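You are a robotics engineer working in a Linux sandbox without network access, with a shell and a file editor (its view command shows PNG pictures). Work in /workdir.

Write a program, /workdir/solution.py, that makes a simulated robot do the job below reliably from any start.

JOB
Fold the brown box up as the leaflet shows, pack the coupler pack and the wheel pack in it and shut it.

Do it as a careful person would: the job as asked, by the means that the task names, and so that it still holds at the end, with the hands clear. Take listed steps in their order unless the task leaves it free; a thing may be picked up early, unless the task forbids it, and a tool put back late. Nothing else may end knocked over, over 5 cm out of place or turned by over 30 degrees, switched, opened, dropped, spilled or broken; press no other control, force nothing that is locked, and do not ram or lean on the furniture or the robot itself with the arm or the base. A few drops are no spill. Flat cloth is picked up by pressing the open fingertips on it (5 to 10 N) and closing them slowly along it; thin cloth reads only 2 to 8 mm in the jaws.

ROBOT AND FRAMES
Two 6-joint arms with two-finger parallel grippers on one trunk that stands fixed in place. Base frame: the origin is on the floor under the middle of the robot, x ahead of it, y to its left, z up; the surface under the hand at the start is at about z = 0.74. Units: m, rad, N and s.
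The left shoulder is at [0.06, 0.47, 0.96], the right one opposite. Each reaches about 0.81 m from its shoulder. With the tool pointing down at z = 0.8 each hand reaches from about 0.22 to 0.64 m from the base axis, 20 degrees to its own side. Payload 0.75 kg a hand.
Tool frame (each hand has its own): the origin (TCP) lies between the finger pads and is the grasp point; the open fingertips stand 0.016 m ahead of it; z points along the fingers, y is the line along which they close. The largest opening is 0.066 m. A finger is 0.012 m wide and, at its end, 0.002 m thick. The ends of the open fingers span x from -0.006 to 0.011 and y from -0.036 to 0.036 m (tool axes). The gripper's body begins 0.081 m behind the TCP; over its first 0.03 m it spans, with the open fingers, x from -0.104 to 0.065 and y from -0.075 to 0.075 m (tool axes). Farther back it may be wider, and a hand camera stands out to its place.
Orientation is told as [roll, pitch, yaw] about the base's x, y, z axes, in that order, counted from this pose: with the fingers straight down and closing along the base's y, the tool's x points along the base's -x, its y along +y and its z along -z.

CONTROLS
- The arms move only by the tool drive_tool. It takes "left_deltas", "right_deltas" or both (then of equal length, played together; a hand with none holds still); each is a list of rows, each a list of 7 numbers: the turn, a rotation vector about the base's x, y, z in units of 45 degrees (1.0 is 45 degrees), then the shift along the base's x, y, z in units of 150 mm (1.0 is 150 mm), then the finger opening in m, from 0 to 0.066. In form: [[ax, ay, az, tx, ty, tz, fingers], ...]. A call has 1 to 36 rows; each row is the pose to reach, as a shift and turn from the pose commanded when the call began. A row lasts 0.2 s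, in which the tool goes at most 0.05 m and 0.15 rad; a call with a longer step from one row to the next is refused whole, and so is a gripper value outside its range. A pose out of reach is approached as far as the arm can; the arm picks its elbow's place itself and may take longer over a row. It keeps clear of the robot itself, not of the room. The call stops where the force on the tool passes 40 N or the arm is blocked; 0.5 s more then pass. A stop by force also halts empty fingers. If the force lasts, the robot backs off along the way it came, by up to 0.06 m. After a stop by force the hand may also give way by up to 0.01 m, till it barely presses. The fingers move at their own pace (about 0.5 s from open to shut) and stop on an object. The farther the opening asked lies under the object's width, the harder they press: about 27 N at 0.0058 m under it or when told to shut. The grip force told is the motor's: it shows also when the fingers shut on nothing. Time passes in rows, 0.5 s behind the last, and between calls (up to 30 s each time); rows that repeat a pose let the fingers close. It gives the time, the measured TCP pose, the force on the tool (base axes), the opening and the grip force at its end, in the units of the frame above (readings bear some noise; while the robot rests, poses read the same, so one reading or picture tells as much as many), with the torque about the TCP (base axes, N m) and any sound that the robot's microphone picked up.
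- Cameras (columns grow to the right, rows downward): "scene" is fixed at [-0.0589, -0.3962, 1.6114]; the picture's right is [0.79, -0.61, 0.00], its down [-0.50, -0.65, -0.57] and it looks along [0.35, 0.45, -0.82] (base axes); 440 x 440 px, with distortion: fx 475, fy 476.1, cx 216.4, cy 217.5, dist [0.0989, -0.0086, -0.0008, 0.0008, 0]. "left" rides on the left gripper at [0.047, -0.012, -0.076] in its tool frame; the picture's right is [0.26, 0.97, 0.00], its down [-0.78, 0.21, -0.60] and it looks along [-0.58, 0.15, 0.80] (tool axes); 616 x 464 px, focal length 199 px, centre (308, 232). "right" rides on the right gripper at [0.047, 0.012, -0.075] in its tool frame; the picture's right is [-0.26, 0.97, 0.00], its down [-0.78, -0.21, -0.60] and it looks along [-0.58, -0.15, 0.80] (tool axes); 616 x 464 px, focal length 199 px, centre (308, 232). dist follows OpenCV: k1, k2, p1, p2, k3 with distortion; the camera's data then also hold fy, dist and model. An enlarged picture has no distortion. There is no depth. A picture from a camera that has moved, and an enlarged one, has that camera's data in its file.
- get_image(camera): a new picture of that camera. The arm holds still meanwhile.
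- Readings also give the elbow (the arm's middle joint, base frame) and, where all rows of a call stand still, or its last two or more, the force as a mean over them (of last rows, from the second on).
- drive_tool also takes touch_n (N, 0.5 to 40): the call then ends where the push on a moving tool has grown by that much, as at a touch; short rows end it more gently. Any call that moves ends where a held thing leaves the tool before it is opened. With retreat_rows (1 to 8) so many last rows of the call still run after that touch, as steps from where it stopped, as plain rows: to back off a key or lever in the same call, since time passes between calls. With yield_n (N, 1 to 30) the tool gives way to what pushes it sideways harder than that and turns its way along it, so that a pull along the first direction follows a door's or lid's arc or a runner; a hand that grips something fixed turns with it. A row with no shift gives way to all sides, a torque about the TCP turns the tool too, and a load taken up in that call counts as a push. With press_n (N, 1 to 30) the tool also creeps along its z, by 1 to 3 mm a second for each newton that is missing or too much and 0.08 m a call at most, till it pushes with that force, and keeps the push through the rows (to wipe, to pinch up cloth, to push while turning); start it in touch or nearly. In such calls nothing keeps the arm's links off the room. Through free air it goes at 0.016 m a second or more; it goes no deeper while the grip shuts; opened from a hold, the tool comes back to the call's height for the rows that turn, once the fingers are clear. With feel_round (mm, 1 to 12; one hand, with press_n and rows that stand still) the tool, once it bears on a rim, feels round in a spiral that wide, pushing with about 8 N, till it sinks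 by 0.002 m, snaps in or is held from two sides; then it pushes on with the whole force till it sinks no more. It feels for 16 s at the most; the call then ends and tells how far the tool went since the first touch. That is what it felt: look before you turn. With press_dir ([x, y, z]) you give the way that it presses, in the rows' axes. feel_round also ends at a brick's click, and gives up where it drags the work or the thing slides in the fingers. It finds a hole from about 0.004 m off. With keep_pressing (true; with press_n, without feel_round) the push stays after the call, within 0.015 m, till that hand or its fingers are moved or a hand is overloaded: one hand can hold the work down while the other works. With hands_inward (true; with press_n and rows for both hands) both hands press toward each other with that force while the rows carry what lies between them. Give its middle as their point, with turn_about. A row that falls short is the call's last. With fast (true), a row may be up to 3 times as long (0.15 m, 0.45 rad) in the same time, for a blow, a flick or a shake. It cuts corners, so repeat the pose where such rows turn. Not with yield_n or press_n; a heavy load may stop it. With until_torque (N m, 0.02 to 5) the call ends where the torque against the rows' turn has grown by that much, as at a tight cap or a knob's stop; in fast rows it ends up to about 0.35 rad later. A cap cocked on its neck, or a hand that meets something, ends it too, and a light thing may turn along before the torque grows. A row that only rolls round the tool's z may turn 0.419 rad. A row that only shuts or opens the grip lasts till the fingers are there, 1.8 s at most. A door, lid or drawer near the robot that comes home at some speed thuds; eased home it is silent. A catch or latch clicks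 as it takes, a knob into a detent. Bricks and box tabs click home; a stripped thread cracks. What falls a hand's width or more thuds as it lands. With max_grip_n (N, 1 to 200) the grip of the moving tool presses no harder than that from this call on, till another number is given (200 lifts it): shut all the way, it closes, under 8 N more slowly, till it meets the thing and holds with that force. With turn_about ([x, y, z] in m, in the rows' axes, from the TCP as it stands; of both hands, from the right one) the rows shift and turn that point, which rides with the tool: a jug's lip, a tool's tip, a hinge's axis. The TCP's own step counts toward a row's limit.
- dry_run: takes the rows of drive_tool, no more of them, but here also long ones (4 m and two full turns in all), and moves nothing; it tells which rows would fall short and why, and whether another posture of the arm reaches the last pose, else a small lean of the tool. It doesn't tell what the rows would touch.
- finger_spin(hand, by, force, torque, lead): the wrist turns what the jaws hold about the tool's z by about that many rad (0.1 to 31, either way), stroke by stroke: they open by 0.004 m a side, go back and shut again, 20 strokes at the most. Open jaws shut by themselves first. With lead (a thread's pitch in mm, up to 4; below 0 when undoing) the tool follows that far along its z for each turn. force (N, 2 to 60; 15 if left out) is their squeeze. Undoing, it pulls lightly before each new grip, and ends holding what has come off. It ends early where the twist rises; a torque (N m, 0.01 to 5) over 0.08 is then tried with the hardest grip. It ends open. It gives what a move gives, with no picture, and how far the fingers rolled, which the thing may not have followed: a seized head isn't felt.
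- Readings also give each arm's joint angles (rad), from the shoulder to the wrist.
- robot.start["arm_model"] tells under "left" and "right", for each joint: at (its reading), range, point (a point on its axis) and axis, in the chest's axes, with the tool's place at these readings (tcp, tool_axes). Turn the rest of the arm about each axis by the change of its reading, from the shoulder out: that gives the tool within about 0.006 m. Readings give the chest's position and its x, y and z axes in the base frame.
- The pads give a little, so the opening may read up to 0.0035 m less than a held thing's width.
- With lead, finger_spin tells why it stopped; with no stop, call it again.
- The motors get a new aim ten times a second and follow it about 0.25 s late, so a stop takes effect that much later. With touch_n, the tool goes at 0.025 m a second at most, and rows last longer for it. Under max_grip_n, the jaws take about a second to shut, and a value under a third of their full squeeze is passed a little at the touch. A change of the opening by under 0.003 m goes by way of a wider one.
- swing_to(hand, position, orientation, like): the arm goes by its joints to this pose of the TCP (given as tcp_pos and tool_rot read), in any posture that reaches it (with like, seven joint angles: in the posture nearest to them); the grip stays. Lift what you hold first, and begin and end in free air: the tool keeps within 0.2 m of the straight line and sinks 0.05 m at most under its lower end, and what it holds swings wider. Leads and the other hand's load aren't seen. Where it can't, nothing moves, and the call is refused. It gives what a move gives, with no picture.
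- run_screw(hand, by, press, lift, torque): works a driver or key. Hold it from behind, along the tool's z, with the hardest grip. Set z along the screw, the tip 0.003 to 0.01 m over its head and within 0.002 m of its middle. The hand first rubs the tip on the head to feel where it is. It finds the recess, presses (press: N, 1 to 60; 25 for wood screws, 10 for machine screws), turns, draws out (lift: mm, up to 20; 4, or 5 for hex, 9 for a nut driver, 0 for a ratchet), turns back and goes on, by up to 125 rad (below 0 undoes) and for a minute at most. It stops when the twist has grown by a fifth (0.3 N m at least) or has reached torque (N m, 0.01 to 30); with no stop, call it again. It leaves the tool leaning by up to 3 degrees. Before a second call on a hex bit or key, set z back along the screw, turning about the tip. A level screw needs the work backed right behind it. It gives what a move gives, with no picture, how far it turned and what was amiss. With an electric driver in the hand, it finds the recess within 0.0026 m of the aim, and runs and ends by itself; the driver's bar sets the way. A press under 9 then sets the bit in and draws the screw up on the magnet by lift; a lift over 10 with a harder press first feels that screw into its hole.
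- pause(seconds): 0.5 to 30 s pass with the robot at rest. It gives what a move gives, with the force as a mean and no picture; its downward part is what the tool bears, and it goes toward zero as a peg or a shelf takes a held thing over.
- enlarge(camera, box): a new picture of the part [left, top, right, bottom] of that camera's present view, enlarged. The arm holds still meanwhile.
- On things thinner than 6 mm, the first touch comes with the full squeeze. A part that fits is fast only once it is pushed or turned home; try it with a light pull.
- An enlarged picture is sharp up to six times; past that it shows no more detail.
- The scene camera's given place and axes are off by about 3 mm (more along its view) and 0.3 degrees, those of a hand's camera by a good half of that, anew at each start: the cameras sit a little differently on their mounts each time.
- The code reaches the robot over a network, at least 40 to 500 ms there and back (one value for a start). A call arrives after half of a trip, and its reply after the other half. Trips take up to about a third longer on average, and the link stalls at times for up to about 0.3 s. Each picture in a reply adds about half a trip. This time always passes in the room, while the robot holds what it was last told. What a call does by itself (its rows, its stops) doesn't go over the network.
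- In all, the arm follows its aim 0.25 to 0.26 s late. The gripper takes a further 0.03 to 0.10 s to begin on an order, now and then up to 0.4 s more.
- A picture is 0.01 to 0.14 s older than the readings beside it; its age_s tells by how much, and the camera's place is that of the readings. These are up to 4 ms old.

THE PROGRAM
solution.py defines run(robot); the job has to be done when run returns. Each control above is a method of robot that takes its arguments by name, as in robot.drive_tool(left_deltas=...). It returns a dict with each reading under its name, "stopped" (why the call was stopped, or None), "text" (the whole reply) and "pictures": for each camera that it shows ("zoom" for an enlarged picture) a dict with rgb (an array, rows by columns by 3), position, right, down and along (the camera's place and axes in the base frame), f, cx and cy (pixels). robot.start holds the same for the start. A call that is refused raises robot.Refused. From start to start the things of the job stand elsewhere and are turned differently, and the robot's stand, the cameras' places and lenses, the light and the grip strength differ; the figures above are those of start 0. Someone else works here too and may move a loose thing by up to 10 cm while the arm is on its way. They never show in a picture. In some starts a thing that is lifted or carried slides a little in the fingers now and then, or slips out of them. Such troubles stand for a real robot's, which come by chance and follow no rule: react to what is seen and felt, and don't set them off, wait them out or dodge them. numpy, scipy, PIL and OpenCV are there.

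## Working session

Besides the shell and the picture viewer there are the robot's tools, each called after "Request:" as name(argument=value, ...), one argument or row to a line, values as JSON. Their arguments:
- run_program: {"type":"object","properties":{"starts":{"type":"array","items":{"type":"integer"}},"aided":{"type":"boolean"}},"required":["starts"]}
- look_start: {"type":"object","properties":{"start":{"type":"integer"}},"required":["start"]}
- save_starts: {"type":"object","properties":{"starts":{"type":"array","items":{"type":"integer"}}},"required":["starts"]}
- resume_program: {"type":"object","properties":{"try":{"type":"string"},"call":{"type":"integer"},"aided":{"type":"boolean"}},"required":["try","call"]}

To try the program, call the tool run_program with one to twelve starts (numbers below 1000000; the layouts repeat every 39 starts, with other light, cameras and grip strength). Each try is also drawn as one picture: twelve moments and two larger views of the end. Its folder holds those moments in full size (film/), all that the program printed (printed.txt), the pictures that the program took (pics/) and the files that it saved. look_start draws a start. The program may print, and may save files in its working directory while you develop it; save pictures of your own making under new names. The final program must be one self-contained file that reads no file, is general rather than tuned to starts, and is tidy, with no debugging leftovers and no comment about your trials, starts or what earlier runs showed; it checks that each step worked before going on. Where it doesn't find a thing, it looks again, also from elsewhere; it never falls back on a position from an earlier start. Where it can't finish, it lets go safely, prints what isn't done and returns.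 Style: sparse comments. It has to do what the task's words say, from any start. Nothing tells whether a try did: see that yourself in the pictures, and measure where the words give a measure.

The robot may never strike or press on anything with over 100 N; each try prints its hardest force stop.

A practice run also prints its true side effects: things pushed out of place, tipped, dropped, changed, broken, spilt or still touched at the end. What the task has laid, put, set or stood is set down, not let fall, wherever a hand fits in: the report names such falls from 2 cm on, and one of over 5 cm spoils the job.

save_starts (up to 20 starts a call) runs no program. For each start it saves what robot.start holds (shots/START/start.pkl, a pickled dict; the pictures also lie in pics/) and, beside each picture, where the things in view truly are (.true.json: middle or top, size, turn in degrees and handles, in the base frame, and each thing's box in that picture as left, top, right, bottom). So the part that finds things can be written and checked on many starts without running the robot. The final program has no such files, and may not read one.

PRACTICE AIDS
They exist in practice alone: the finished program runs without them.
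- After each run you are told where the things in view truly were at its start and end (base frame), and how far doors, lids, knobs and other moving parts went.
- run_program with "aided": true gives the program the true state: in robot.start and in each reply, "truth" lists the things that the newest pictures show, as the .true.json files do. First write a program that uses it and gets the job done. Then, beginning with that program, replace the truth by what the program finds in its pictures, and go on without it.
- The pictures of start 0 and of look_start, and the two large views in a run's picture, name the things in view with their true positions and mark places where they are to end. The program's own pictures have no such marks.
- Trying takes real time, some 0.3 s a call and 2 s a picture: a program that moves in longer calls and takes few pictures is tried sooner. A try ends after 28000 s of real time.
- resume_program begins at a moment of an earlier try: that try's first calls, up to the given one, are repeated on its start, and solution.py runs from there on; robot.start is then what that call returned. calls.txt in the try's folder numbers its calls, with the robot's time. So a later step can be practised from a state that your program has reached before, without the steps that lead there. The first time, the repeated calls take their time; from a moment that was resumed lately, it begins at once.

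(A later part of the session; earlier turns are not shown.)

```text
truly, at the start (base frame, m): brown box middle [0.43, -0.125, 0.741], turned 27.0 degrees; coupler pack middle [0.485, 0.33, 0.748], turned 110.0 degrees; brown box inside top [0.43, -0.123, 0.743], turned 27.0 degrees; wheel pack middle [0.436, -0.415, 0.748], turned -152.0 degrees; brown box lid middle [0.348, 0.04, 0.741], turned to -0.0 degrees (shut 90.0, open 0.0); brown box lid flap middle [0.31, 0.116, 0.741], turned to 0.0 degrees (shut 90.0, open 0.0); brown box inner wall middle [0.498, -0.261, 0.741], turned to -0.0 degrees (shut 90.0, open 0.0); brown box wall top middle [0.486, -0.235, 0.741], turned to -0.0 degrees (shut 90.0, open 0.0); brown box left front ear middle [0.364, -0.264, 0.741], turned to -0.0 degrees (shut 90.0, open 0.0); brown box front wall middle [0.473, -0.21, 0.741], turned to -0.0 degrees (shut 90.0, open 0.0); brown box right lid wing middle [0.446, 0.092, 0.741], turned to 0.0 degrees (shut 90.0, open 0.0); brown box left lid wing middle [0.247, -0.007, 0.741], turned to 0.0 degrees (shut 90.0, open 0.0); brown box back wall middle [0.388, -0.04, 0.741], turned to -0.0 degrees (shut 90.0, open 0.0); brown box right back ear middle [0.498, 0.014, 0.741], turned to 0.0 degrees (shut 90.0, open 0.0); brown box left side middle [0.321, -0.179, 0.741], turned to 0.0 degrees (shut 90.0, open 0.0); brown box left back ear middle [0.279, -0.095, 0.741], turned to 0.0 degrees (shut 90.0, open 0.0)
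truly, at the end (base frame, m): brown box wall top middle [0.357, -0.078, 0.792], turned to 92.5 degrees (shut 90.0, open 0.0); brown box front wall middle [0.357, -0.081, 0.767], turned to 89.5 degrees (shut 90.0, open 0.0); brown box lid flap middle [0.358, -0.07, 0.77], turned to 86.6 degrees (shut 90.0, open 0.0); brown box inner wall middle [0.358, -0.074, 0.767], turned to 86.7 degrees (shut 90.0, open 0.0); brown box lid middle [0.36, -0.005, 0.792], turned to 93.1 degrees (shut 90.0, open 0.0); brown box left lid wing middle [0.268, -0.005, 0.773], turned to 89.4 degrees (shut 90.0, open 0.0); brown box right side middle [0.456, -0.016, 0.767], turned to 90.0 degrees (shut 90.0, open 0.0); brown box left side middle [0.263, -0.009, 0.767], turned to 90.1 degrees (shut 90.0, open 0.0); brown box back wall middle [0.362, 0.058, 0.767], turned to 87.5 degrees (shut 90.0, open 0.0)
truly, parts that move: brown box lid turns from 90 (shut) to 0 (open) degrees: -0 at the start, -6.1 to 93.8 on the way, 93.1 at the end; brown box lid flap turns from 90 (shut) to 0 (open) degrees: 0 at the start, -30.7 to 123.7 on the way, 86.6 at the end; brown box inner wall turns from 90 (shut) to 0 (open) degrees: -0 at the start, -0 to 109.6 on the way, 86.7 at the end; brown box wall top turns from 90 (shut) to 0 (open) degrees: -0 at the start, -0 to 97.5 on the way, 92.5 at the end; brown box left front ear turns from 90 (shut) to 0 (open) degrees: -0 at the start, -62.2 to 143 on the way, 89.6 at the end; brown box front wall turns from 90 (shut) to 0 (open) degrees: -0 at the start, -5.8 to 90.6 on the way, 89.5 at the end; brown box right lid wing turns from 90 (shut) to 0 (open) degrees: 0 at the start, 0 to 150 on the way, 88.2 at the end; brown box left lid wing turns from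 90 (shut) to 0 (open) degrees: 0 at the start, 0 to 152.4 on the way, 89.4 at the end
The box is folded, packed and shut.

start 1045: the program ran to its end; ended at 807 s after 269 calls; force stops 0; side effects: none; picture: runs/071_start1045/film.png
truly, at the start (base frame, m): brown box middle [0.416, -0.182, 0.741], turned -15.0 degrees; coupler pack middle [0.339, 0.307, 0.748], turned -158.0 degrees; brown box inside top [0.416, -0.18, 0.743], turned -15.0 degrees; wheel pack middle [0.291, -0.415, 0.748], turned 173.0 degrees; brown box left lid wing middle [0.356, 0.028, 0.741], turned to 0.0 degrees (shut 90.0, open 0.0); brown box left back ear middle [0.322, -0.06, 0.741], turned to 0.0 degrees (shut 90.0, open 0.0); brown box lid middle [0.462, -0.004, 0.741], turned to -0.0 degrees (shut 90.0, open 0.0); brown box back wall middle [0.44, -0.09, 0.741], turned to -0.0 degrees (shut 90.0, open 0.0); brown box inner wall middle [0.377, -0.329, 0.741], turned to -0.0 degrees (shut 90.0, open 0.0); brown box left side middle [0.297, -0.151, 0.741], turned to 0.0 degrees (shut 90.0, open 0.0); brown box lid flap middle [0.484, 0.079, 0.741], turned to 0.0 degrees (shut 90.0, open 0.0); brown box wall top middle [0.384, -0.301, 0.741], turned to -0.0 degrees (shut 90.0, open 0.0); brown box front wall middle [0.391, -0.273, 0.741], turned to -0.0 degrees (shut 90.0, open 0.0); brown box right front ear middle [0.509, -0.305, 0.741], turned to -0.0 degrees (shut 90.0, open 0.0); brown box right lid wing middle [0.571, -0.029, 0.741], turned to 0.0 degrees (shut 90.0, open 0.0); brown box left front ear middle [0.273, -0.243, 0.741], turned to -0.0 degrees (shut 90.0, open 0.0)
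truly, at the end (base frame, m): brown box wall top middle [0.361, -0.082, 0.792], turned to 90.8 degrees (shut 90.0, open 0.0); brown box front wall middle [0.361, -0.085, 0.767], turned to 89.4 degrees (shut 90.0, open 0.0); brown box inner wall middle [0.361, -0.078, 0.767], turned to 88.4 degrees (shut 90.0, open 0.0); brown box lid flap middle [0.361, -0.074, 0.765], turned to 84.8 degrees (shut 90.0, open 0.0); brown box lid middle [0.365, -0.009, 0.79], turned to 94.9 degrees (shut 90.0, open 0.0); brown box left lid wing middle [0.272, -0.006, 0.77], turned to 89.3 degrees (shut 90.0, open 0.0); brown box right side middle [0.461, -0.021, 0.767], turned to 90.0 degrees (shut 90.0, open 0.0); brown box left side middle [0.268, -0.011, 0.767], turned to 89.9 degrees (shut 90.0, open 0.0); brown box back wall middle [0.368, 0.054, 0.767], turned to 87.7 degrees (shut 90.0, open 0.0); box leaflet middle [0.7, 0.008, 0.873], turned -98.0 degrees
truly, parts that move: brown box left lid wing turns from 90 (shut) to 0 (open) degrees: 0 at the start, 0 to 153.2 on the way, 89.3 at the end; brown box left back ear turns from 90 (shut) to 0 (open) degrees: 0 at the start, -65.6 to 148.9 on the way, 90 at the end; brown box lid turns from 90 (shut) to 0 (open) degrees: -0 at the start, -4.8 to 94.9 on the way, 94.9 at the end; brown box back wall turns from 90 (shut) to 0 (open) degrees: -0 at the start, -2.8 to 90.5 on the way, 87.7 at the end; brown box inner wall turns from 90 (shut) to 0 (open) degrees: -0 at the start, -0 to 109.6 on the way, 88.4 at the end; brown box left side turns from 90 (shut) to 0 (open) degrees: 0 at the start, 0 to 156.9 on the way, 89.9 at the end; brown box lid flap turns from 90 (shut) to 0 (open) degrees: 0 at the start, -39.7 to 118.2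 on the way, 84.8 at the end; brown box wall top turns from 90 (shut) to 0 (open) degrees: -0 at the start, -0.1 to 97.2 on the way, 90.8 at the end
While trying to pack the coupler pack: the coupler pack has moved.
The box is folded, packed and shut.

start 1046: the program ran to its end; ended at 765 s after 249 calls; force stops 0; side effects: none; picture: runs/071_start1046/film.png
truly, at the start (base frame, m): brown box middle [0.384, -0.003, 0.741], turned -8.0 degrees; coupler pack middle [0.401, 0.362, 0.748], turned -105.0 degrees; brown box inside top [0.385, -0.001, 0.743], turned -8.0 degrees; wheel pack middle [0.274, -0.239, 0.748], turned -89.0 degrees; brown box lid middle [0.41, 0.18, 0.741], turned to -0.0 degrees (shut 90.0, open 0.0); brown box left lid wing middle [0.3, 0.198, 0.741], turned to 0.0 degrees (shut 90.0, open 0.0); brown box lid flap middle [0.422, 0.264, 0.741], turned to 0.0 degrees (shut 90.0, open 0.0); brown box back wall middle [0.397, 0.091, 0.741], turned to -0.0 degrees (shut 90.0, open 0.0); brown box left back ear middle [0.276, 0.107, 0.741], turned to 0.0 degrees (shut 90.0, open 0.0); brown box right lid wing middle [0.52, 0.167, 0.741], turned to 0.0 degrees (shut 90.0, open 0.0); brown box right back ear middle [0.518, 0.073, 0.741], turned to 0.0 degrees (shut 90.0, open 0.0); brown box left front ear middle [0.25, -0.08, 0.741], turned to -0.0 degrees (shut 90.0, open 0.0); brown box left side middle [0.263, 0.014, 0.741], turned to 0.0 degrees (shut 90.0, open 0.0); brown box front wall middle [0.371, -0.097, 0.741], turned to -0.0 degrees (shut 90.0, open 0.0); brown box wall top middle [0.367, -0.125, 0.741], turned to -0.0 degrees (shut 90.0, open 0.0); brown box inner wall middle [0.363, -0.154, 0.741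], turned to -0.0 degrees (shut 90.0, open 0.0)
truly, at the end (base frame, m): brown box wall top middle [0.355, -0.079, 0.793], turned to 88.4 degrees (shut 90.0, open 0.0); brown box lid flap middle [0.355, -0.071, 0.77], turned to 86.8 degrees (shut 90.0, open 0.0); brown box front wall middle [0.355, -0.082, 0.767], turned to 89.4 degrees (shut 90.0, open 0.0); brown box inner wall middle [0.355, -0.075, 0.768], turned to 90.8 degrees (shut 90.0, open 0.0); brown box lid middle [0.358, -0.006, 0.792], turned to 93.0 degrees (shut 90.0, open 0.0); brown box left lid wing middle [0.266, -0.005, 0.773], turned to 90.0 degrees (shut 90.0, open 0.0); brown box left side middle [0.261, -0.009, 0.767], turned to 89.9 degrees (shut 90.0, open 0.0); brown box right side middle [0.454, -0.017, 0.767], turned to 89.8 degrees (shut 90.0, open 0.0); brown box back wall middle [0.361, 0.057, 0.767], turned to 87.5 degrees (shut 90.0, open 0.0)
truly, parts that move: brown box lid turns from 90 (shut) to 0 (open) degrees: -0 at the start, -4.7 to 93 on the way, 93 at the end; brown box left lid wing turns from 90 (shut) to 0 (open) degrees: 0 at the start, 0 to 153.2 on the way, 90 at the end; brown box lid flap turns from 90 (shut) to 0 (open) degrees: 0 at the start, -34.9 to 120.7 on the way, 86.8 at the end; brown box back wall turns from 90 (shut) to 0 (open) degrees: -0 at the start, -2.3 to 90.5 on the way, 87.5 at the end; brown box left back ear turns from 90 (shut) to 0 (open) degrees: 0 at the start, -65.7 to 150 on the way, 90 at the end; brown box right lid wing turns from 90 (shut) to 0 (open) degrees: 0 at the start, 0 to 152.6 on the way, 89.9 at the end; brown box right back ear turns from 90 (shut) to 0 (open) degrees: 0 at the start, -55.2 to 149.7 on the way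, 90 at the end; brown box left front ear turns from 90 (shut) to 0 (open) degrees: -0 at the start, -65.7 to 143.4 on the way, 89.6 at the end
The box is folded, packed and shut.

start 1047: the program ran to its end; ended at 725 s after 255 calls; force stops 0; side effects: none; picture: runs/071_start1047/film.png
truly, at the start (base frame, m): brown box middle [0.366, -0.149, 0.741], turned 1.0 degrees; coupler pack middle [0.304, 0.261, 0.748], turned 98.0 degrees; brown box inside top [0.366, -0.147, 0.743], turned 1.0 degrees; wheel pack middle [0.507, -0.342, 0.748], turned -86.0 degrees; brown box front wall middle [0.368, -0.244, 0.741], turned to -0.0 degrees (shut 90.0, open 0.0); brown box wall top middle [0.369, -0.273, 0.741], turned to -0.0 degrees (shut 90.0, open 0.0); brown box inner wall middle [0.37, -0.301, 0.741], turned to -0.0 degrees (shut 90.0, open 0.0); brown box left front ear middle [0.246, -0.247, 0.741], turned to -0.0 degrees (shut 90.0, open 0.0); brown box right front ear middle [0.49, -0.241, 0.741], turned to -0.0 degrees (shut 90.0, open 0.0); brown box left side middle [0.244, -0.152, 0.741], turned to 0.0 degrees (shut 90.0, open 0.0); brown box right side middle [0.488, -0.146, 0.741], turned to 0.0 degrees (shut 90.0, open 0.0); brown box left lid wing middle [0.25, 0.035, 0.741], turned to 0.0 degrees (shut 90.0, open 0.0); brown box lid middle [0.361, 0.035, 0.741], turned to -0.0 degrees (shut 90.0, open 0.0); brown box back wall middle [0.364, -0.054, 0.741], turned to -0.0 degrees (shut 90.0, open 0.0); brown box lid flap middle [0.359, 0.12, 0.741], turned to 0.0 degrees (shut 90.0, open 0.0); brown box left back ear middle [0.242, -0.058, 0.741], turned to 0.0 degrees (shut 90.0, open 0.0)
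truly, at the end (base frame, m): brown box wall top middle [0.36, -0.082, 0.793], turned to 89.2 degrees (shut 90.0, open 0.0); brown box front wall middle [0.36, -0.086, 0.767], turned to 89.4 degrees (shut 90.0, open 0.0); brown box inner wall middle [0.36, -0.079, 0.768], turned to 90.0 degrees (shut 90.0, open 0.0); brown box lid flap middle [0.36, -0.074, 0.768], turned to 85.7 degrees (shut 90.0, open 0.0); brown box lid middle [0.359, -0.009, 0.791], turned to 94.1 degrees (shut 90.0, open 0.0); brown box left lid wing middle [0.267, -0.013, 0.771], turned to 90.3 degrees (shut 90.0, open 0.0); brown box left side middle [0.262, -0.018, 0.767], turned to 89.9 degrees (shut 90.0, open 0.0); brown box right side middle [0.455, -0.015, 0.767], turned to 90.0 degrees (shut 90.0, open 0.0); brown box back wall middle [0.358, 0.054, 0.767], turned to 87.6 degrees (shut 90.0, open 0.0); box leaflet middle [0.681, -0.151, 0.873], turned -81.0 degrees
truly, parts that move: brown box front wall turns from 90 (shut) to 0 (open) degrees: -0 at the start, -2.9 to 90.5 on the way, 89.4 at the end; brown box wall top turns from 90 (shut) to 0 (open) degrees: -0 at the start, -0.1 to 97.3 on the way, 89.2 at the end; brown box inner wall turns from 90 (shut) to 0 (open) degrees: -0 at the start, -0.1 to 109.2 on the way, 90 at the end; brown box left front ear turns from 90 (shut) to 0 (open) degrees: -0 at the start, -64 to 142.2 on the way, 89.6 at the end; brown box right front ear turns from 90 (shut) to 0 (open) degrees: -0 at the start, -72.9 to 142 on the way, 89.6 at the end; brown box left side turns from 90 (shut) to 0 (open) degrees: 0 at the start, 0 to 156.4 on the way, 89.9 at the end; brown box right side turns from 90 (shut) to 0 (open) degrees: 0 at the start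, 0 to 159.2 on the way, 90 at the end; brown box left lid wing turns from 90 (shut) to 0 (open) degrees: 0 at the start, 0 to 154.2 on the way, 90.3 at the end
The box is folded, packed and shut.

start 1048: the program ran to its end; ended at 753 s after 267 calls; force stops 0; side effects: none; picture: runs/071_start1048/film.png
truly, at the start (base frame, m): brown box middle [0.386, -0.103, 0.741], turned -3.0 degrees; coupler pack middle [0.477, 0.303, 0.748], turned -16.0 degrees; brown box inside top [0.386, -0.102, 0.743], turned -3.0 degrees; wheel pack middle [0.624, -0.408, 0.748], turned 154.0 degrees; brown box lid middle [0.394, 0.081, 0.741], turned to -0.0 degrees (shut 90.0, open 0.0); brown box lid flap middle [0.398, 0.166, 0.741], turned to 0.0 degrees (shut 90.0, open 0.0); brown box right lid wing middle [0.505, 0.079, 0.741], turned to 0.0 degrees (shut 90.0, open 0.0); brown box left lid wing middle [0.283, 0.089, 0.741], turned to 0.0 degrees (shut 90.0, open 0.0); brown box back wall middle [0.39, -0.009, 0.741], turned to -0.0 degrees (shut 90.0, open 0.0); brown box right back ear middle [0.512, -0.015, 0.741], turned to 0.0 degrees (shut 90.0, open 0.0); brown box inner wall middle [0.378, -0.255, 0.741], turned to -0.0 degrees (shut 90.0, open 0.0); brown box wall top middle [0.38, -0.227, 0.741], turned to -0.0 degrees (shut 90.0, open 0.0); brown box left back ear middle [0.268, -0.003, 0.741], turned to 0.0 degrees (shut 90.0, open 0.0); brown box front wall middle [0.381, -0.198, 0.741], turned to -0.0 degrees (shut 90.0, open 0.0); brown box left front ear middle [0.259, -0.192, 0.741], turned to -0.0 degrees (shut 90.0, open 0.0); brown box right front ear middle [0.503, -0.204, 0.741], turned to -0.0 degrees (shut 90.0,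 open 0.0)
truly, at the end (base frame, m): brown box middle [0.363, -0.018, 0.741], turned 0.0 degrees; brown box wall top middle [0.363, -0.084, 0.793], turned to 89.9 degrees (shut 90.0, open 0.0); brown box front wall middle [0.363, -0.087, 0.767], turned to 89.4 degrees (shut 90.0, open 0.0); brown box lid flap middle [0.363, -0.076, 0.77], turned to 86.5 degrees (shut 90.0, open 0.0); brown box inner wall middle [0.363, -0.08, 0.767], turned to 89.3 degrees (shut 90.0, open 0.0); brown box lid middle [0.363, -0.011, 0.792], turned to 93.2 degrees (shut 90.0, open 0.0); brown box right side middle [0.459, -0.018, 0.767], turned to 90.0 degrees (shut 90.0, open 0.0); brown box left side middle [0.266, -0.018, 0.767], turned to 90.0 degrees (shut 90.0, open 0.0); brown box back wall middle [0.362, 0.052, 0.767], turned to 87.6 degrees (shut 90.0, open 0.0); box leaflet middle [0.761, -0.09, 0.873], turned -98.0 degrees
truly, parts that move: brown box lid turns from 90 (shut) to 0 (open) degrees: -0 at the start, -5.1 to 94.7 on the way, 93.2 at the end; brown box lid flap turns from 90 (shut) to 0 (open) degrees: 0 at the start, -30.7 to 121.7 on the way, 86.5 at the end; brown box right lid wing turns from 90 (shut) to 0 (open) degrees: 0 at the start, 0 to 155.6 on the way, 91.1 at the end; brown box left lid wing turns from 90 (shut) to 0 (open) degrees: 0 at the start, 0 to 152.6 on the way, 89.7 at the end; brown box back wall turns from 90 (shut) to 0 (open) degrees: -0 at the start, -2.9 to 90.5 on the way, 87.6 at the end; brown box right back ear turns from 90 (shut) to 0 (open) degrees: 0 at the start, -70.6 to 147.6 on the way, 89.7 at the end; brown box inner wall turns from 90 (shut) to 0 (open) degrees: -0 at the start, -0.1 to 109.4 on the way, 89.3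 at the end; brown box wall top turns from 90 (shut) to 0 (open) degrees: -0 at the start, -0.3 to 97.3 on the way, 89.9 at the end
While trying to pack the wheel pack: the wheel pack has moved.
The box is folded, packed and shut.

start 1049: the program ran to its end; ended at 675 s after 230 calls; force stops 0; side effects: none; picture: runs/071_start1049/film.png
truly, at the start (base frame, m): brown box middle [0.364, -0.037, 0.741], turned 35.0 degrees; coupler pack middle [0.4, 0.344, 0.748], turned -22.0 degrees; brown box inside top [0.363, -0.036, 0.743], turned 35.0 degrees; wheel pack middle [0.321, -0.347, 0.748], turned 103.0 degrees; brown box right lid wing middle [0.346, 0.18, 0.741], turned to 0.0 degrees (shut 90.0, open 0.0); brown box left front ear middle [0.32, -0.185, 0.741], turned to -0.0 degrees (shut 90.0, open 0.0); brown box wall top middle [0.436, -0.138, 0.741], turned to -0.0 degrees (shut 90.0, open 0.0); brown box lid middle [0.257, 0.113, 0.741], turned to -0.0 degrees (shut 90.0, open 0.0); brown box front wall middle [0.419, -0.115, 0.741], turned to -0.0 degrees (shut 90.0, open 0.0); brown box inner wall middle [0.452, -0.161, 0.741], turned to -0.0 degrees (shut 90.0, open 0.0); brown box right back ear middle [0.409, 0.11, 0.741], turned to 0.0 degrees (shut 90.0, open 0.0); brown box back wall middle [0.309, 0.04, 0.741], turned to -0.0 degrees (shut 90.0, open 0.0); brown box lid flap middle [0.208, 0.182, 0.741], turned to 0.0 degrees (shut 90.0, open 0.0); brown box left side middle [0.264, -0.108, 0.741], turned to 0.0 degrees (shut 90.0, open 0.0); brown box right side middle [0.464, 0.033, 0.741], turned to -0.0 degrees (shut 90.0, open 0.0); brown box left lid wing middle [0.165, 0.051, 0.741], turned to 0.0 degrees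 (shut 90.0, open 0.0)
truly, at the end (base frame, m): brown box wall top middle [0.356, -0.077, 0.793], turned to 87.1 degrees (shut 90.0, open 0.0); brown box lid flap middle [0.356, -0.068, 0.77], turned to 86.7 degrees (shut 90.0, open 0.0); brown box front wall middle [0.356, -0.08, 0.767], turned to 89.4 degrees (shut 90.0, open 0.0); brown box inner wall middle [0.356, -0.073, 0.768], turned to 92.0 degrees (shut 90.0, open 0.0); brown box lid middle [0.36, -0.004, 0.792], turned to 93.0 degrees (shut 90.0, open 0.0); brown box right side middle [0.456, -0.016, 0.767], turned to 89.9 degrees (shut 90.0, open 0.0); brown box left side middle [0.263, -0.006, 0.767], turned to 90.0 degrees (shut 90.0, open 0.0); brown box back wall middle [0.363, 0.059, 0.767], turned to 87.5 degrees (shut 90.0, open 0.0); box leaflet middle [0.694, 0.028, 0.873], turned -70.0 degrees
truly, parts that move: brown box right lid wing turns from 90 (shut) to 0 (open) degrees: 0 at the start, 0 to 150.7 on the way, 88.6 at the end; brown box left front ear turns from 90 (shut) to 0 (open) degrees: -0 at the start, -71.1 to 143.4 on the way, 89.6 at the end; brown box wall top turns from 90 (shut) to 0 (open) degrees: -0 at the start, -0.2 to 97.3 on the way, 87.1 at the end; brown box lid turns from 90 (shut) to 0 (open) degrees: -0 at the start, -6.6 to 93.1 on the way, 93 at the end; brown box front wall turns from 90 (shut) to 0 (open) degrees: -0 at the start, -3.9 to 90.6 on the way, 89.4 at the end; brown box inner wall turns from 90 (shut) to 0 (open) degrees: -0 at the start, -0 to 109.5 on the way, 92 at the end; brown box right back ear turns from 90 (shut) to 0 (open) degrees: 0 at the start, -62.4 to 148.1 on the way, 90 at the end; brown box back wall turns from 90 (shut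) to 0 (open) degrees: -0 at the start, -3 to 90.5 on the way, 87.5 at the end
The box is folded, packed and shut.
```

```bash
cd /workdir && sed -n 480,960p solution.py
```

```text
            p, R = self.arm.pose(self.q)
            eye, axes = p + R @ (eye + self.arm.mount - TIP), R @ exp(self.arm.model[SQUINT]) @ axes
        self.eye, self.axes = eye + self.play[:3], exp(self.play[3:]) @ axes

    def skip_floor(self, edge):
        """Short of the table's edge, brown may as well be the floor."""
        normal = np.cross(Y, [edge, 0, TABLE] - self.eye) @ self.axes
        rows, columns = np.indices(self.card.shape) - self.centre[::-1, None, None]
        self.card[columns * normal[0] + rows * normal[1] + self.f * normal[2] > 0] = 0

    def lever(self):
        """How the camera shifts and turns with each number of the arm's model."""
        _, R, P, A = chain(self.arm.side, self.q)
        joints = np.c_[np.cross(A, self.eye - P), A].T
        return np.c_[joints, joints * gravity(self.arm.side, self.q), np.eye(6, 3), np.eye(6, 3, -3) @ R]

    def project(self, points):
        d = (points - self.eye) @ self.axes
        return np.where(d[..., 2:] > 0.01, self.f * d[..., :2] / np.maximum(d[..., 2:], 0.01) + self.centre, -999)

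    def ray(self, pixels):
        return unit((pixels - self.centre) @ self.axes[:, :2].T + self.f * self.axes[:, 2])

    def shadow(self, points, z=TABLE):
        """Where the lines of sight through these points meet a level plane."""
        return self.eye + (points - self.eye) * (z - self.eye[2]) / np.minimum(points[..., 2:] - self.eye[2], -0.01)


def measure_mount(views):
    """How far a hand's camera sits from its given place, from where it sees the open fingertips."""
    light, H, b = np.max([view.light for view in views], 0), 0, 0
    for at, way, tip in FINGERTIPS[views[0].arm.side]:
        patch = cv2.resize(cv2.getRectSubPix(light, (40, 40), at), None, fx=4, fy=4, interpolation=cv2.INTER_CUBIC)
        dark = (np.argwhere(patch < np.mean(np.percentile(patch, [5, 70])))[:, ::-1] - 79.5) / 4
        pixel = at + dark[dark @ way > np.max(dark @ way) - 7].mean(0)
        for view in views:
            ray = view.given[1] @ view.axes.T @ view.ray(pixel)
            across = np.eye(3) - np.outer(ray, ray)
            H, b = H + across, b + across @ (np.array(tip) * MM - view.given[0])
    return np.linalg.solve(H, b)


def fill(shape, polygons):
    mask = np.zeros(shape, np.uint8)
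    for polygon in polygons:
        cv2.fillConvexPoly(mask, cv2.convexHull(np.int32(np.clip(polygon, -9999, 9999) * 16)), 1, cv2.LINE_8, 4)
    return mask


def search(views, box, yaws, within=9.0):
    """The place on the table at which the box's outline explains the views best, and its score."""
    maps = [read(view.card, view.project(GROUND)) for view in views]
    near, best = norm(GROUND[..., :2] - box.place[:2], axis=-1) < within, (-np.inf, box.place)
    for yaw in yaws:
        slabs, score = box.moved([*box.place[:2], yaw]).slabs(), 0
        for view, seen in zip(views, maps):
            mask = fill((161, 161), [(view.shadow(slab)[:, :2] - box.place[:2]) / CELL + 80 for slab in slabs])
            pattern = np.float32(2.0 * mask - cv2.dilate(mask, np.ones((11, 11))))
            score += cv2.filter2D(seen, -1, pattern, borderType=cv2.BORDER_CONSTANT)
        if score[near].max() > best[0]:
            best = score[near].max(), np.r_[GROUND[near][score[near].argmax(), :2], yaw]
    return best


def outline(view, box):
    """Edge points in sight: panel, place, outward direction across the line of sight, and if no card lies behind."""
    R, t = box.placed()
    along, face = np.einsum('nij,nj->ni', R[RIM_PANEL], RIM_ALONG), R[RIM_PANEL, :, 2]
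    out = np.cross(along, face) * box.mirror
    points = np.einsum('nij,nj->ni', R[RIM_PANEL], RIM_POINT * MM) + t[RIM_PANEL]
    sight = points - view.eye
    points -= 1.5 * MM * face * np.sign(dot(out, sight) * dot(face, sight))[:, None]
    across = unit(np.cross(along, sight))
    across *= np.sign(dot(across, out))[:, None]
    rays, eye = (points + 4 * MM * across - view.eye) @ R, (view.eye - t)[:, None] @ R
    depth = (1.5 * MM - eye[..., 2]) / np.where(rays[..., 2] == 0, 1e-9, rays[..., 2])
    spot = np.int32(np.clip((eye + depth[..., None] * rays)[..., :2] / MM + LABEL_ORIGIN + 0.5, 0, [319, 519]))
    hit = LABEL[spot[..., 1], spot[..., 0]] == np.arange(len(R))[:, None]
    gap = (np.where(hit, depth, 99).min(0) - 1) * norm(sight, axis=1)
    keep = gap > 0.008
    return RIM_PANEL[keep], points[keep], across[keep], gap[keep] > 1


def probes(view, points, across):
    """Pixels of edge points, the edges' outward normals in the picture, and pixels per metre along these."""
    pixels = view.project(points)
    normal = unit((across @ view.axes)[:, :2])
    return pixels, normal, np.maximum(dot(view.project(points + 1e-4 * across) - pixels, normal) / 1e-4, 1)


def gaps(view, box, reach):
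    """How far the card's edges against the table lie outside the expected ones; nan where none is within reach."""
    panel, points, across, free = outline(view, box)
    pixels, normal, scale = probes(view, points, across)
    steps = np.arange(-int(reach * 1600) - 8, int(reach * 1600) + 9) / 2
    lines = pixels[:, None] + normal[:, None] * steps[:, None]
    card, brown = read(view.card, lines), read(view.brown, lines)
    fall = brown[:, 5:-7] - brown[:, 7:-5]
    peak = (fall >= np.roll(fall, 1, 1)) & (fall > np.roll(fall, -1, 1)) & (card[:, :-12] > 0.3) & (card[:, 12:] < -0.3)
    peak[:, [0, -1]] = False
    k = np.argmax(peak * fall * np.exp(-(steps[6:-6] / steps[-1]) ** 2), 1)
    a, b, c = [fall[np.arange(len(k)), k + i] for i in (-1, 0, 1)]
    gap = np.where(peak.any(1), steps[k + 6] + 0.25 * (c - a) / np.maximum(2 * b - a - c, 1e-6), np.nan) / scale
    middle = len(steps) // 2
    keep = free & (peak.any(1) | (abs(card[:, middle - 6] * card[:, middle + 6]) > 0.5))
    return panel[keep], points[keep], across[keep], gap[keep]


def wide_gaps(view, box, reach):
    """The same from a search over the table, for a camera that may be far off."""
    found = box.moved(search([view], box, box.place[2] + np.linspace(-2.4, 2.4, 13) * reach, reach)[1])
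    panel, seen, across, _ = gaps(view, found, 15 * MM)
    points = box.world(found.local(seen))
    return panel, points, across, dot(seen - points, across)


def fit(views, box, names=(), reaches=(14, 9, 6, 4, 3, 3), arms=()):
    """Adjust the box's place, the named creases and the given arms' models to the edges."""
    spread = np.r_[0.02, 0.02, 0.1, [0.2] * len(names), np.tile(SPREAD, len(arms))]
    n, first = len(spread), 3 + len(names)
    for reach in np.array(reaches) * MM:
        H, b, parts = np.diag(spread ** -2.0), np.zeros(n), []
        b[first:] = np.ravel([(NOMINAL - arm.model) / SPREAD ** 2 for arm in arms])
        R, t = box.placed()
        for view in views:
            panel, points, across, gap = (gaps if reach < 0.03 else wide_gaps)(view, box, reach)
            J = np.zeros((len(gap), n + 6))
            J[:, :2], J[:, 2] = across[:, :2], np.cross(points - box.world(0 * Z), across)[:, 2]
            for column, name in enumerate(names, 3):
                k, (_, at, way, _) = NAMES.index(name), PANELS[name]
                swing = np.cross(R[k] @ [way[1], -way[0], 0] * box.mirror, points - R[k] @ [*at, 1.5] * MM - t[k])
                J[:, column] = np.isin(panel, carried_by(name)) * dot(swing, across)
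            J[:, n:] = -np.c_[across, np.cross(points - view.eye, across)]
            if view.arm in arms:
                column = first + len(SPREAD) * arms.index(view.arm)
                J[:, column:column + len(SPREAD)] = J[:, n:] @ view.lever()
            weight = np.nan_to_num(1 / (1 + (3 * gap / reach) ** 2)) / (1.5 * MM + reach / 10) ** 2
            A, g = J.T @ (J * weight[:, None]), J.T @ (weight * np.nan_to_num(gap))
            part = np.linalg.solve(A[n:, n:] + np.diag(PLAY ** -2.0), np.c_[A[n:, :n], g[n:] - view.play / PLAY ** 2])
            H += A[:n, :n] - A[:n, n:] @ part[:, :n]
            b += g[:n] - A[:n, n:] @ part[:, n]
            parts.append(part)
        step = np.linalg.solve(H, b)
        box.place = box.place + step[:3]
        for name, by in zip(names, step[3:]):
            box.angle[name] += deg(by)
        for arm, by in zip(arms, step[first:].reshape(-1, len(SPREAD))):
            arm.model = arm.model + by
        for view, part in zip(views, parts):
            view.play = view.play + part[:, n] - part[:, :n] @ step
            view.seat()


def agreement(views, box):
    gap = np.concatenate([gaps(view, box, 3 * MM)[3] for view in views])
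    return np.sum(abs(gap) < 2.5 * MM) / max(len(gap), 40)


def overlap(views, box):
    slabs = box.slabs()
    return sum(float(np.vdot(fill(view.card.shape, map(view.project, slabs)), view.card)) for view in views)


def find_blank(scene):
    found = [(*search([scene], Box(0.37, 0, 0, mirror), rad(np.arange(-60, 61, 2.5))), mirror) for mirror in (1, -1)]
    _, place, mirror = max(found, key=lambda one: one[0])
    box = Box(*place, mirror)
    fit([scene], box)
    return box


def track(views, box, names):
    """Bring the box's place and the named creases into line with the views; False if they do not show it."""
    yaws = box.place[2] + rad(np.arange(-44, 45, 4))
    for far_off in (False, True):
        guess = box.moved(search(views, box, yaws, 0.15)[1] if far_off else box.place)
        for _ in range(2):
            fit(views, guess, reaches=(14, 9, 6))
            for name in names:
                angles = np.r_[guess.angle[name], -40:121:4]
                scores = [overlap(views, guess.moved(guess.place, {name: a})) for a in angles]
                guess.angle[name] = angles[np.argmax(scores - 6 * abs(angles - angles[0]))]
        fit(views, guess, names)
        if agreement(views, guess) > 0.55:
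            box.place = guess.place
            box.angle.update(guess.angle)
            return True
    return False


def find_pack(views, name, around=(0.4, 0), within=0.6):
    """Roughly where the views show most of a pack's colour; None if that is too little."""
    seen = sum(read(view.packs[name], view.project(GROUND + 0.005 * Z)) for view in views)
    near = norm(GROUND[..., :2] - around[:2], axis=-1) < within
    seen = (cv2.GaussianBlur(seen, (0, 0), 4) - cv2.GaussianBlur(seen, (0, 0), 10)) * near
    return GROUND[np.unravel_index(seen.argmax(), seen.shape)] if seen.max() > 0.1 else None


def pack_extent(view, name, around):
    """How far the main patches of a pack's colour reach in each direction of the picture; None if too little shows."""
    patches = cv2.connectedComponents(cv2.medianBlur(np.uint8(view.packs[name] > 0.9), 3))[1]
    pixels, patch = np.argwhere(patches)[:, ::-1], patches[patches > 0]
    near = norm(np.cross(view.ray(pixels), around - view.eye), axis=1) < 0.07
    if near.sum() > 150:
        size = np.bincount(patch, near)
        return (pixels[near & (size[patch] > 0.2 * size.max())] @ COMPASS).max(0)


def pack_gaps(view, extent, middle, axes):
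    """By how many mm a pack in this pose would stand out beyond what is seen of it."""
    reach = (view.project(middle + CUBOID * MM @ axes.T) @ COMPASS).max(0)
    return (reach - extent) / view.f * ((middle - view.eye) @ view.axes[:, 2]) / MM


def measure_pack(views, name, rough):
    """Middle and axes of a pack, however it lies; None unless the views agree on them."""
    seen = [(view, pack_extent(view, name, rough)) for view in views]
    seen = [one for one in seen if one[1] is not None]

    def misfit(x):
        gap = np.concatenate([pack_gaps(*one, x[:3], exp(x[3:])) for one in seen]) / 2
        sunk = np.minimum((x[2] - TABLE) / MM + CUBOID @ exp(x[3:])[2], 0)
        return np.r_[np.sign(gap) * np.sqrt(np.where(gap > 0, np.log1p(gap ** 2), 2 * np.hypot(1, gap) - 2)), sunk]
    if len(seen) < 3:
        return None
    starts = [turn(Z, yaw) @ exp(tip) for yaw in rad([0, 45, 90, 135]) for tip in (0 * X, 1.5 * X, Y, -Y)]
    fits = [least_squares(misfit, np.r_[rough + 0.015 * Z, log(R)], x_scale='jac', max_nfev=25) for R in starts]
    best = min(fits, key=lambda one: one.cost)
    if np.mean(abs(best.fun) < 1.1) > 0.6:
        return best.x[:3], exp(best.x[3:])


def find_edge(views):
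    """How far ahead the table begins."""
    card = np.array([read(view.card, view.project(GROUND[50:230])) for view in views])
    table = ((card < -0.5).sum(0) > (card > 0.5).sum(0) + 2).mean(0) > 0.2
    return max(GROUND[0, ~table & (GROUND[0, :, 0] < 0.34), 0], default=0)


def find_leaflet(views):
    """The two ends of the leaflet's foot: a straight line on the table behind which everything is brighter."""
    rise, best = 0, (-np.inf, None)
    for view in views:
        pixels = view.project(GROUND)
        light = np.where(read(view.card, pixels) < -0.5, np.log(read(view.light, pixels) + 1), np.nan)
        rise += np.nan_to_num(np.clip(np.gradient(light, axis=1), -0.08, 0.08))
    behind = (GROUND[..., 0] > 0.42) & (GROUND[..., 0] < 0.78) & (abs(GROUND[..., 1]) < 0.3)
    for yaw in rad(np.arange(-30, 31)):
        ends = np.outer([-0.21, 0.21], turn(Z, yaw)[:2, 1])
        score = cv2.filter2D(rise, -1, np.float32(fill((101, 101), [ends / CELL + 50])))[behind]
        if score.max() > best[0]:
            best = score.max(), GROUND[behind][score.argmax(), :2] + ends
    return best[1]


# Poses to look from: place, heading, lean and roll.
SURVEY = [((0, -180, 260), 90, 12, 0), ((0, -140, 230), 0, 0, 0), ((-20, -120, 190), 165, 0, 0),
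          ((-60, -160, 150), 120, -15, 0), ((50, -120, 110), 55, 20, 0), ((-30, -130, 110), 90, 35, -90)]
# Steps that bring the inner wall down: fingertip behind and over the front crease, lean, opening and push.
STRADDLE = ((39, 64, 30, 48, 0), (42, 48, 15, 48, 3), (39, 36, 5, 41, 6), (30, 17, 3, 31, 8), (26, 7, 2, 27, 4))
GLANCES = ((0, 0), (90, 20), (-90, 20), (0, 20), (45, 30), (-45, 30))
LID = ('back', 'lid', 'flap', 'far wing', 'near wing')
FLAT = 15
PACKS = ('wheel pack', 'coupler pack')


def tipped(R, out, angle):
    """Tool axes turned the way a panel that points along `out` turns as it folds."""
    return turn(np.cross(out, Z), rad(angle)) @ R


def polar(out, angle, r):
    return r * (out * np.cos(rad(angle)) + Z * np.sin(rad(angle)))


def ear(s, e):
    return FLANK[s] + (' front ear' if e < 0 else ' back ear')


def on_strip(front, over, r=47.1):
    """A point of the inner wall, from the foot of the front wall."""
    return polar(-Y, front, 51) + polar(-Y, front + over / 2, 6.7) + polar(-Y, front + over, r)


def tilt(axes):
    return deg(np.arccos(min(abs(axes[2, 2]), 1)))


def levelling(axes):
    """The turn, of 35 degrees at most, that brings a pack nearest to lying flat."""
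    return turn(unit(np.cross(axes[:, 2] * np.copysign(1, axes[2, 2]), Z) + 1e-9 * X), rad(min(tilt(axes), 35)))


def between(points, step):
    points = np.array(points, float)
    return np.vstack([np.linspace(a, b, int(np.max(abs(b - a)) / step) + 2)[1:] for a, b in zip(points, points[1:])])


class Job:
    def __init__(self, robot):
        self.rig = Rig(robot)
        self.take_sides(Box(0.36, 0, 0, 1))
        self.views, self.spots, self.edge, self.leaflet, self.finished = [], {}, None, None, set()

    def take_sides(self, box):
        self.box, self.angle = box, box.angle
        self.hands = self.rear, self.fore = [Hand(arm, box) for arm in self.rig.arms[::box.mirror]]

    def go(self):
        if not self.rig.go():
            raise Trouble('a hand was stopped on its way')

    def picture(self, arm=None):
        self.go()
        camera = arm.side if arm else 'scene'
        return View(self.rig.call('get_image', camera=camera)['pictures'][camera], arm)

    def view_from(self, poses):
        """A picture of each hand from each of these poses, which the left hand takes in mirror image."""
        views, middle = [], np.clip(self.box.world(55 * Y)[1], -0.06, 0.06)
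        for p, *how in poses:
            for arm in self.rig.arms:
                Hand(arm, Box(0.36, middle, 0, -SIGN[arm.side])).over(p, aim(*how), 66, z=max(self.box.top() + 30, 85))
            self.go()
            for arm in self.rig.arms:
                arm.trim()
                views.append(self.picture(arm))
        return views

    def stand_aside(self, arm):
        Hand(arm, Box(0.33, 0, 0, -SIGN[arm.side])).over((0, -400, 260), aim(70, 0), 66, z=200)

    def overview(self):
        for arm in self.rig.arms:
            self.stand_aside(arm)
        return self.picture()

    def survey(self):
        """Find the blank, and use its outline to calibrate both arms."""
        scene = View(self.rig.robot.start['pictures']['scene'])
        for _ in range(3):
            self.take_sides(find_blank(scene))
            self.views = self.view_from(SURVEY[::-1])
            for arm in self.rig.arms:
                arm.mount = measure_mount([view for view in self.views if view.arm is arm])
            fit(self.views, self.box, reaches=(90, 40, 20, 14, 9, 6, 4, 3, 3, 3), arms=self.rig.arms)
            if min(agreement([view], self.box) for view in self.views) > 0.4:
                self.edge, self.leaflet = find_edge(self.views), find_leaflet(self.views)
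                self.spots = {name: find_pack(self.views, name) for name in PACKS}
                return
            for arm in self.rig.arms:
                arm.model = NOMINAL
            scene = self.overview()
        raise Trouble('the blank was not found')

    def look(self, *names):
        """Measure where the box is and how far the named creases are bent; failing that, whether it has tipped."""
        self.views, self.angle['floor'] = [], 0
        for pose in SURVEY[:3]:
            self.views += self.view_from([pose])
            for view in self.views:
                view.skip_floor(self.edge + 0.01)
            if any(track(self.views, self.box, free) for free in (names, sorted({'floor', *LID, *names}))):
                return
        raise Trouble('the box was lost from sight')

    def let_go(self):
        """Break off whatever the hands were doing: set a held pack down, open, and back away."""
        for hand in self.hands:
            hand.arm.forget()
        for hand in self.hands:
            if hand.arm.grip == 0 and hand.arm.width > 0.04:
                with suppress(Trouble):
                    hand.line([*hand.pose()[0][:2], 7], step=8)
                self.rig.go()
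            hand.hold(2).hold(3, grip=hand.arm.width / MM + 18)
            with suppress(Trouble):
                hand.back(70)
            self.rig.go()
            hand.arm.trim()

    def achieve(self, what, done, act, names=(), tries=6):
        for attempt in range(tries):
            if done():
                return
            try:
                act(attempt)
                self.go()
            except Trouble as trouble:
                print(f'While trying to {what}: {trouble}.')
                self.let_go()
            self.look(*names)
        if not done():
            raise Trouble(f'could not {what}')

    def place_for(self, s, y=-0.01):
        """Where the box should lie for work on its far side (1), its near side (-1) or the rest (0)."""
        m = self.box.mirror
        at_front, at_floor, at_lid = np.interp(m * np.array([-0.12, 0, 0.2]), self.leaflet[:, 1], self.leaflet[:, 0])
        if s > 0:
            x, yaw = min(0.362, at_front - 0.19, at_floor - 0.19), 0
        elif s < 0:
            x = max(0.404, self.edge + 0.172)
            yaw = np.clip((x + 0.14 - at_lid) / 0.19, 0, 0.2)
        else:
            x, yaw = np.clip(min(at_floor, at_lid) - 0.18, 0.362, 0.368), -0.05
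        return np.array([x, m * y, m * yaw])

    def lies_at(self, place, within):
        return norm((self.box.place - place) * [1, 1, 0.12]) < within * MM

    def drag(self, place, holds):
        old = self.box.place
        for t in np.linspace(0, 1, int(norm((place - old) * [1, 1, 0.2]) / 0.008) + 2):
            self.box.place = old + (place - old) * t
            for hand, p, R in holds:
                hand.line(p, R)

    def slide(self, place):
        """Press on both ends of the blank and slide it over the table."""
        def act(_):
            holds = []
            for hand, v, heading in ((self.fore, -100, 90), (self.rear, 180, -90)):
                u = np.clip((0.36 - self.box.world(v * Y)[0]) / MM, -45, 45)
                holds.append((hand, (u, v, 5), aim(heading, 20)))
                hand.press(*holds[-1][1:], force=8)
            self.go()
            lag = np.array([0.004, 0.004, 0.025])
            self.drag(place + np.clip(place - self.box.place, -lag, lag), holds)
        self.achieve('slide the blank into reach', lambda: self.lies_at(place, 12), act)

    def raise_side(self, s, push):
        """Press one fingertip on a side's free edge, carry it up and bend the side well past upright."""
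        out, hand, name = s * X, self.fore, FLANK[s] + ' side'
        angle, R = max(self.angle[name], 0), tipped(aim(90, 12 + 10 * s), out, -7)
        centre = np.array([s * SIDE_U, -20, 0]) - polar(out, -7, 33)
        under = np.clip(50 * np.sin(rad(angle)), 0, 11)

        def tip(a):
            if a < 90:
                return centre + polar(out, a, 50.2) - np.interp(a, [50, 85], [under, 11]) * Z
            return centre + polar(out, a, 39)
        self.rear.press((-s * 45, 35, 7), aim(-90, 30, 180), 20, grip=53 + 13 * s)
        self.go()
        start = tip(angle) + 8 * out
        hand.over(start, R, 66).line(start + 14 * Z).line(start + 2 * Z, step=4)
        if under < 10:
            hand.hold(1, force=-3 * Z)
            self.go()
            centre += hand.landed() * Z + 2 * Z
            hand.line(tip(angle), step=3, force=-2 * out - 2 * Z)
            hand.hold(2, force=-5 * out - 2 * Z).hold(2, force=-push * out - 8 * Z)
            self.go()
            centre += hand.landed()
            for angle in np.linspace(angle, 30, 10)[1:]:
                hand.line(tip(angle), force=-push * out)
            self.go()
            if hand.error() @ out < -8:
                return
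        for a in np.linspace(angle, 152, 15)[1:]:
            inward = np.interp(a, [30, 80], [push * (under < 10), 0])
            hand.line(tip(a), force=polar(out, a + 90, 1 + a / 45) - inward * out)
        hand.hold(1, force=polar(out, 235, 9))
        self.go()
        if hand.error()[2] < 0:
            return
        self.rig.call('pause', seconds=10)
        hand.line(tip(110), force=(0, 0, 0)).line(tip(70)).rise()
        self.angle.update({name: 90, ear(s, -1): -22, ear(s, 1): -22})

    def fold_side(self, s):
        def act(attempt):
            self.slide(self.place_for(s, -0.025 if s > 0 else -0.01))
            self.raise_side(s, (6.5, 6.5, 8, 5)[attempt % 4])
        name = FLANK[s] + ' side'
        self.achieve('fold up the ' + name, lambda: self.angle[name] > 80, act, [name, ear(s, -1), ear(s, 1)], tries=16)

    def take(self, name, p, R, thickness=(1, 5)):
        self.fore.over(p, R, 36).line(p)
        self.go()
        self.fore.hold(3, grip=0)
```

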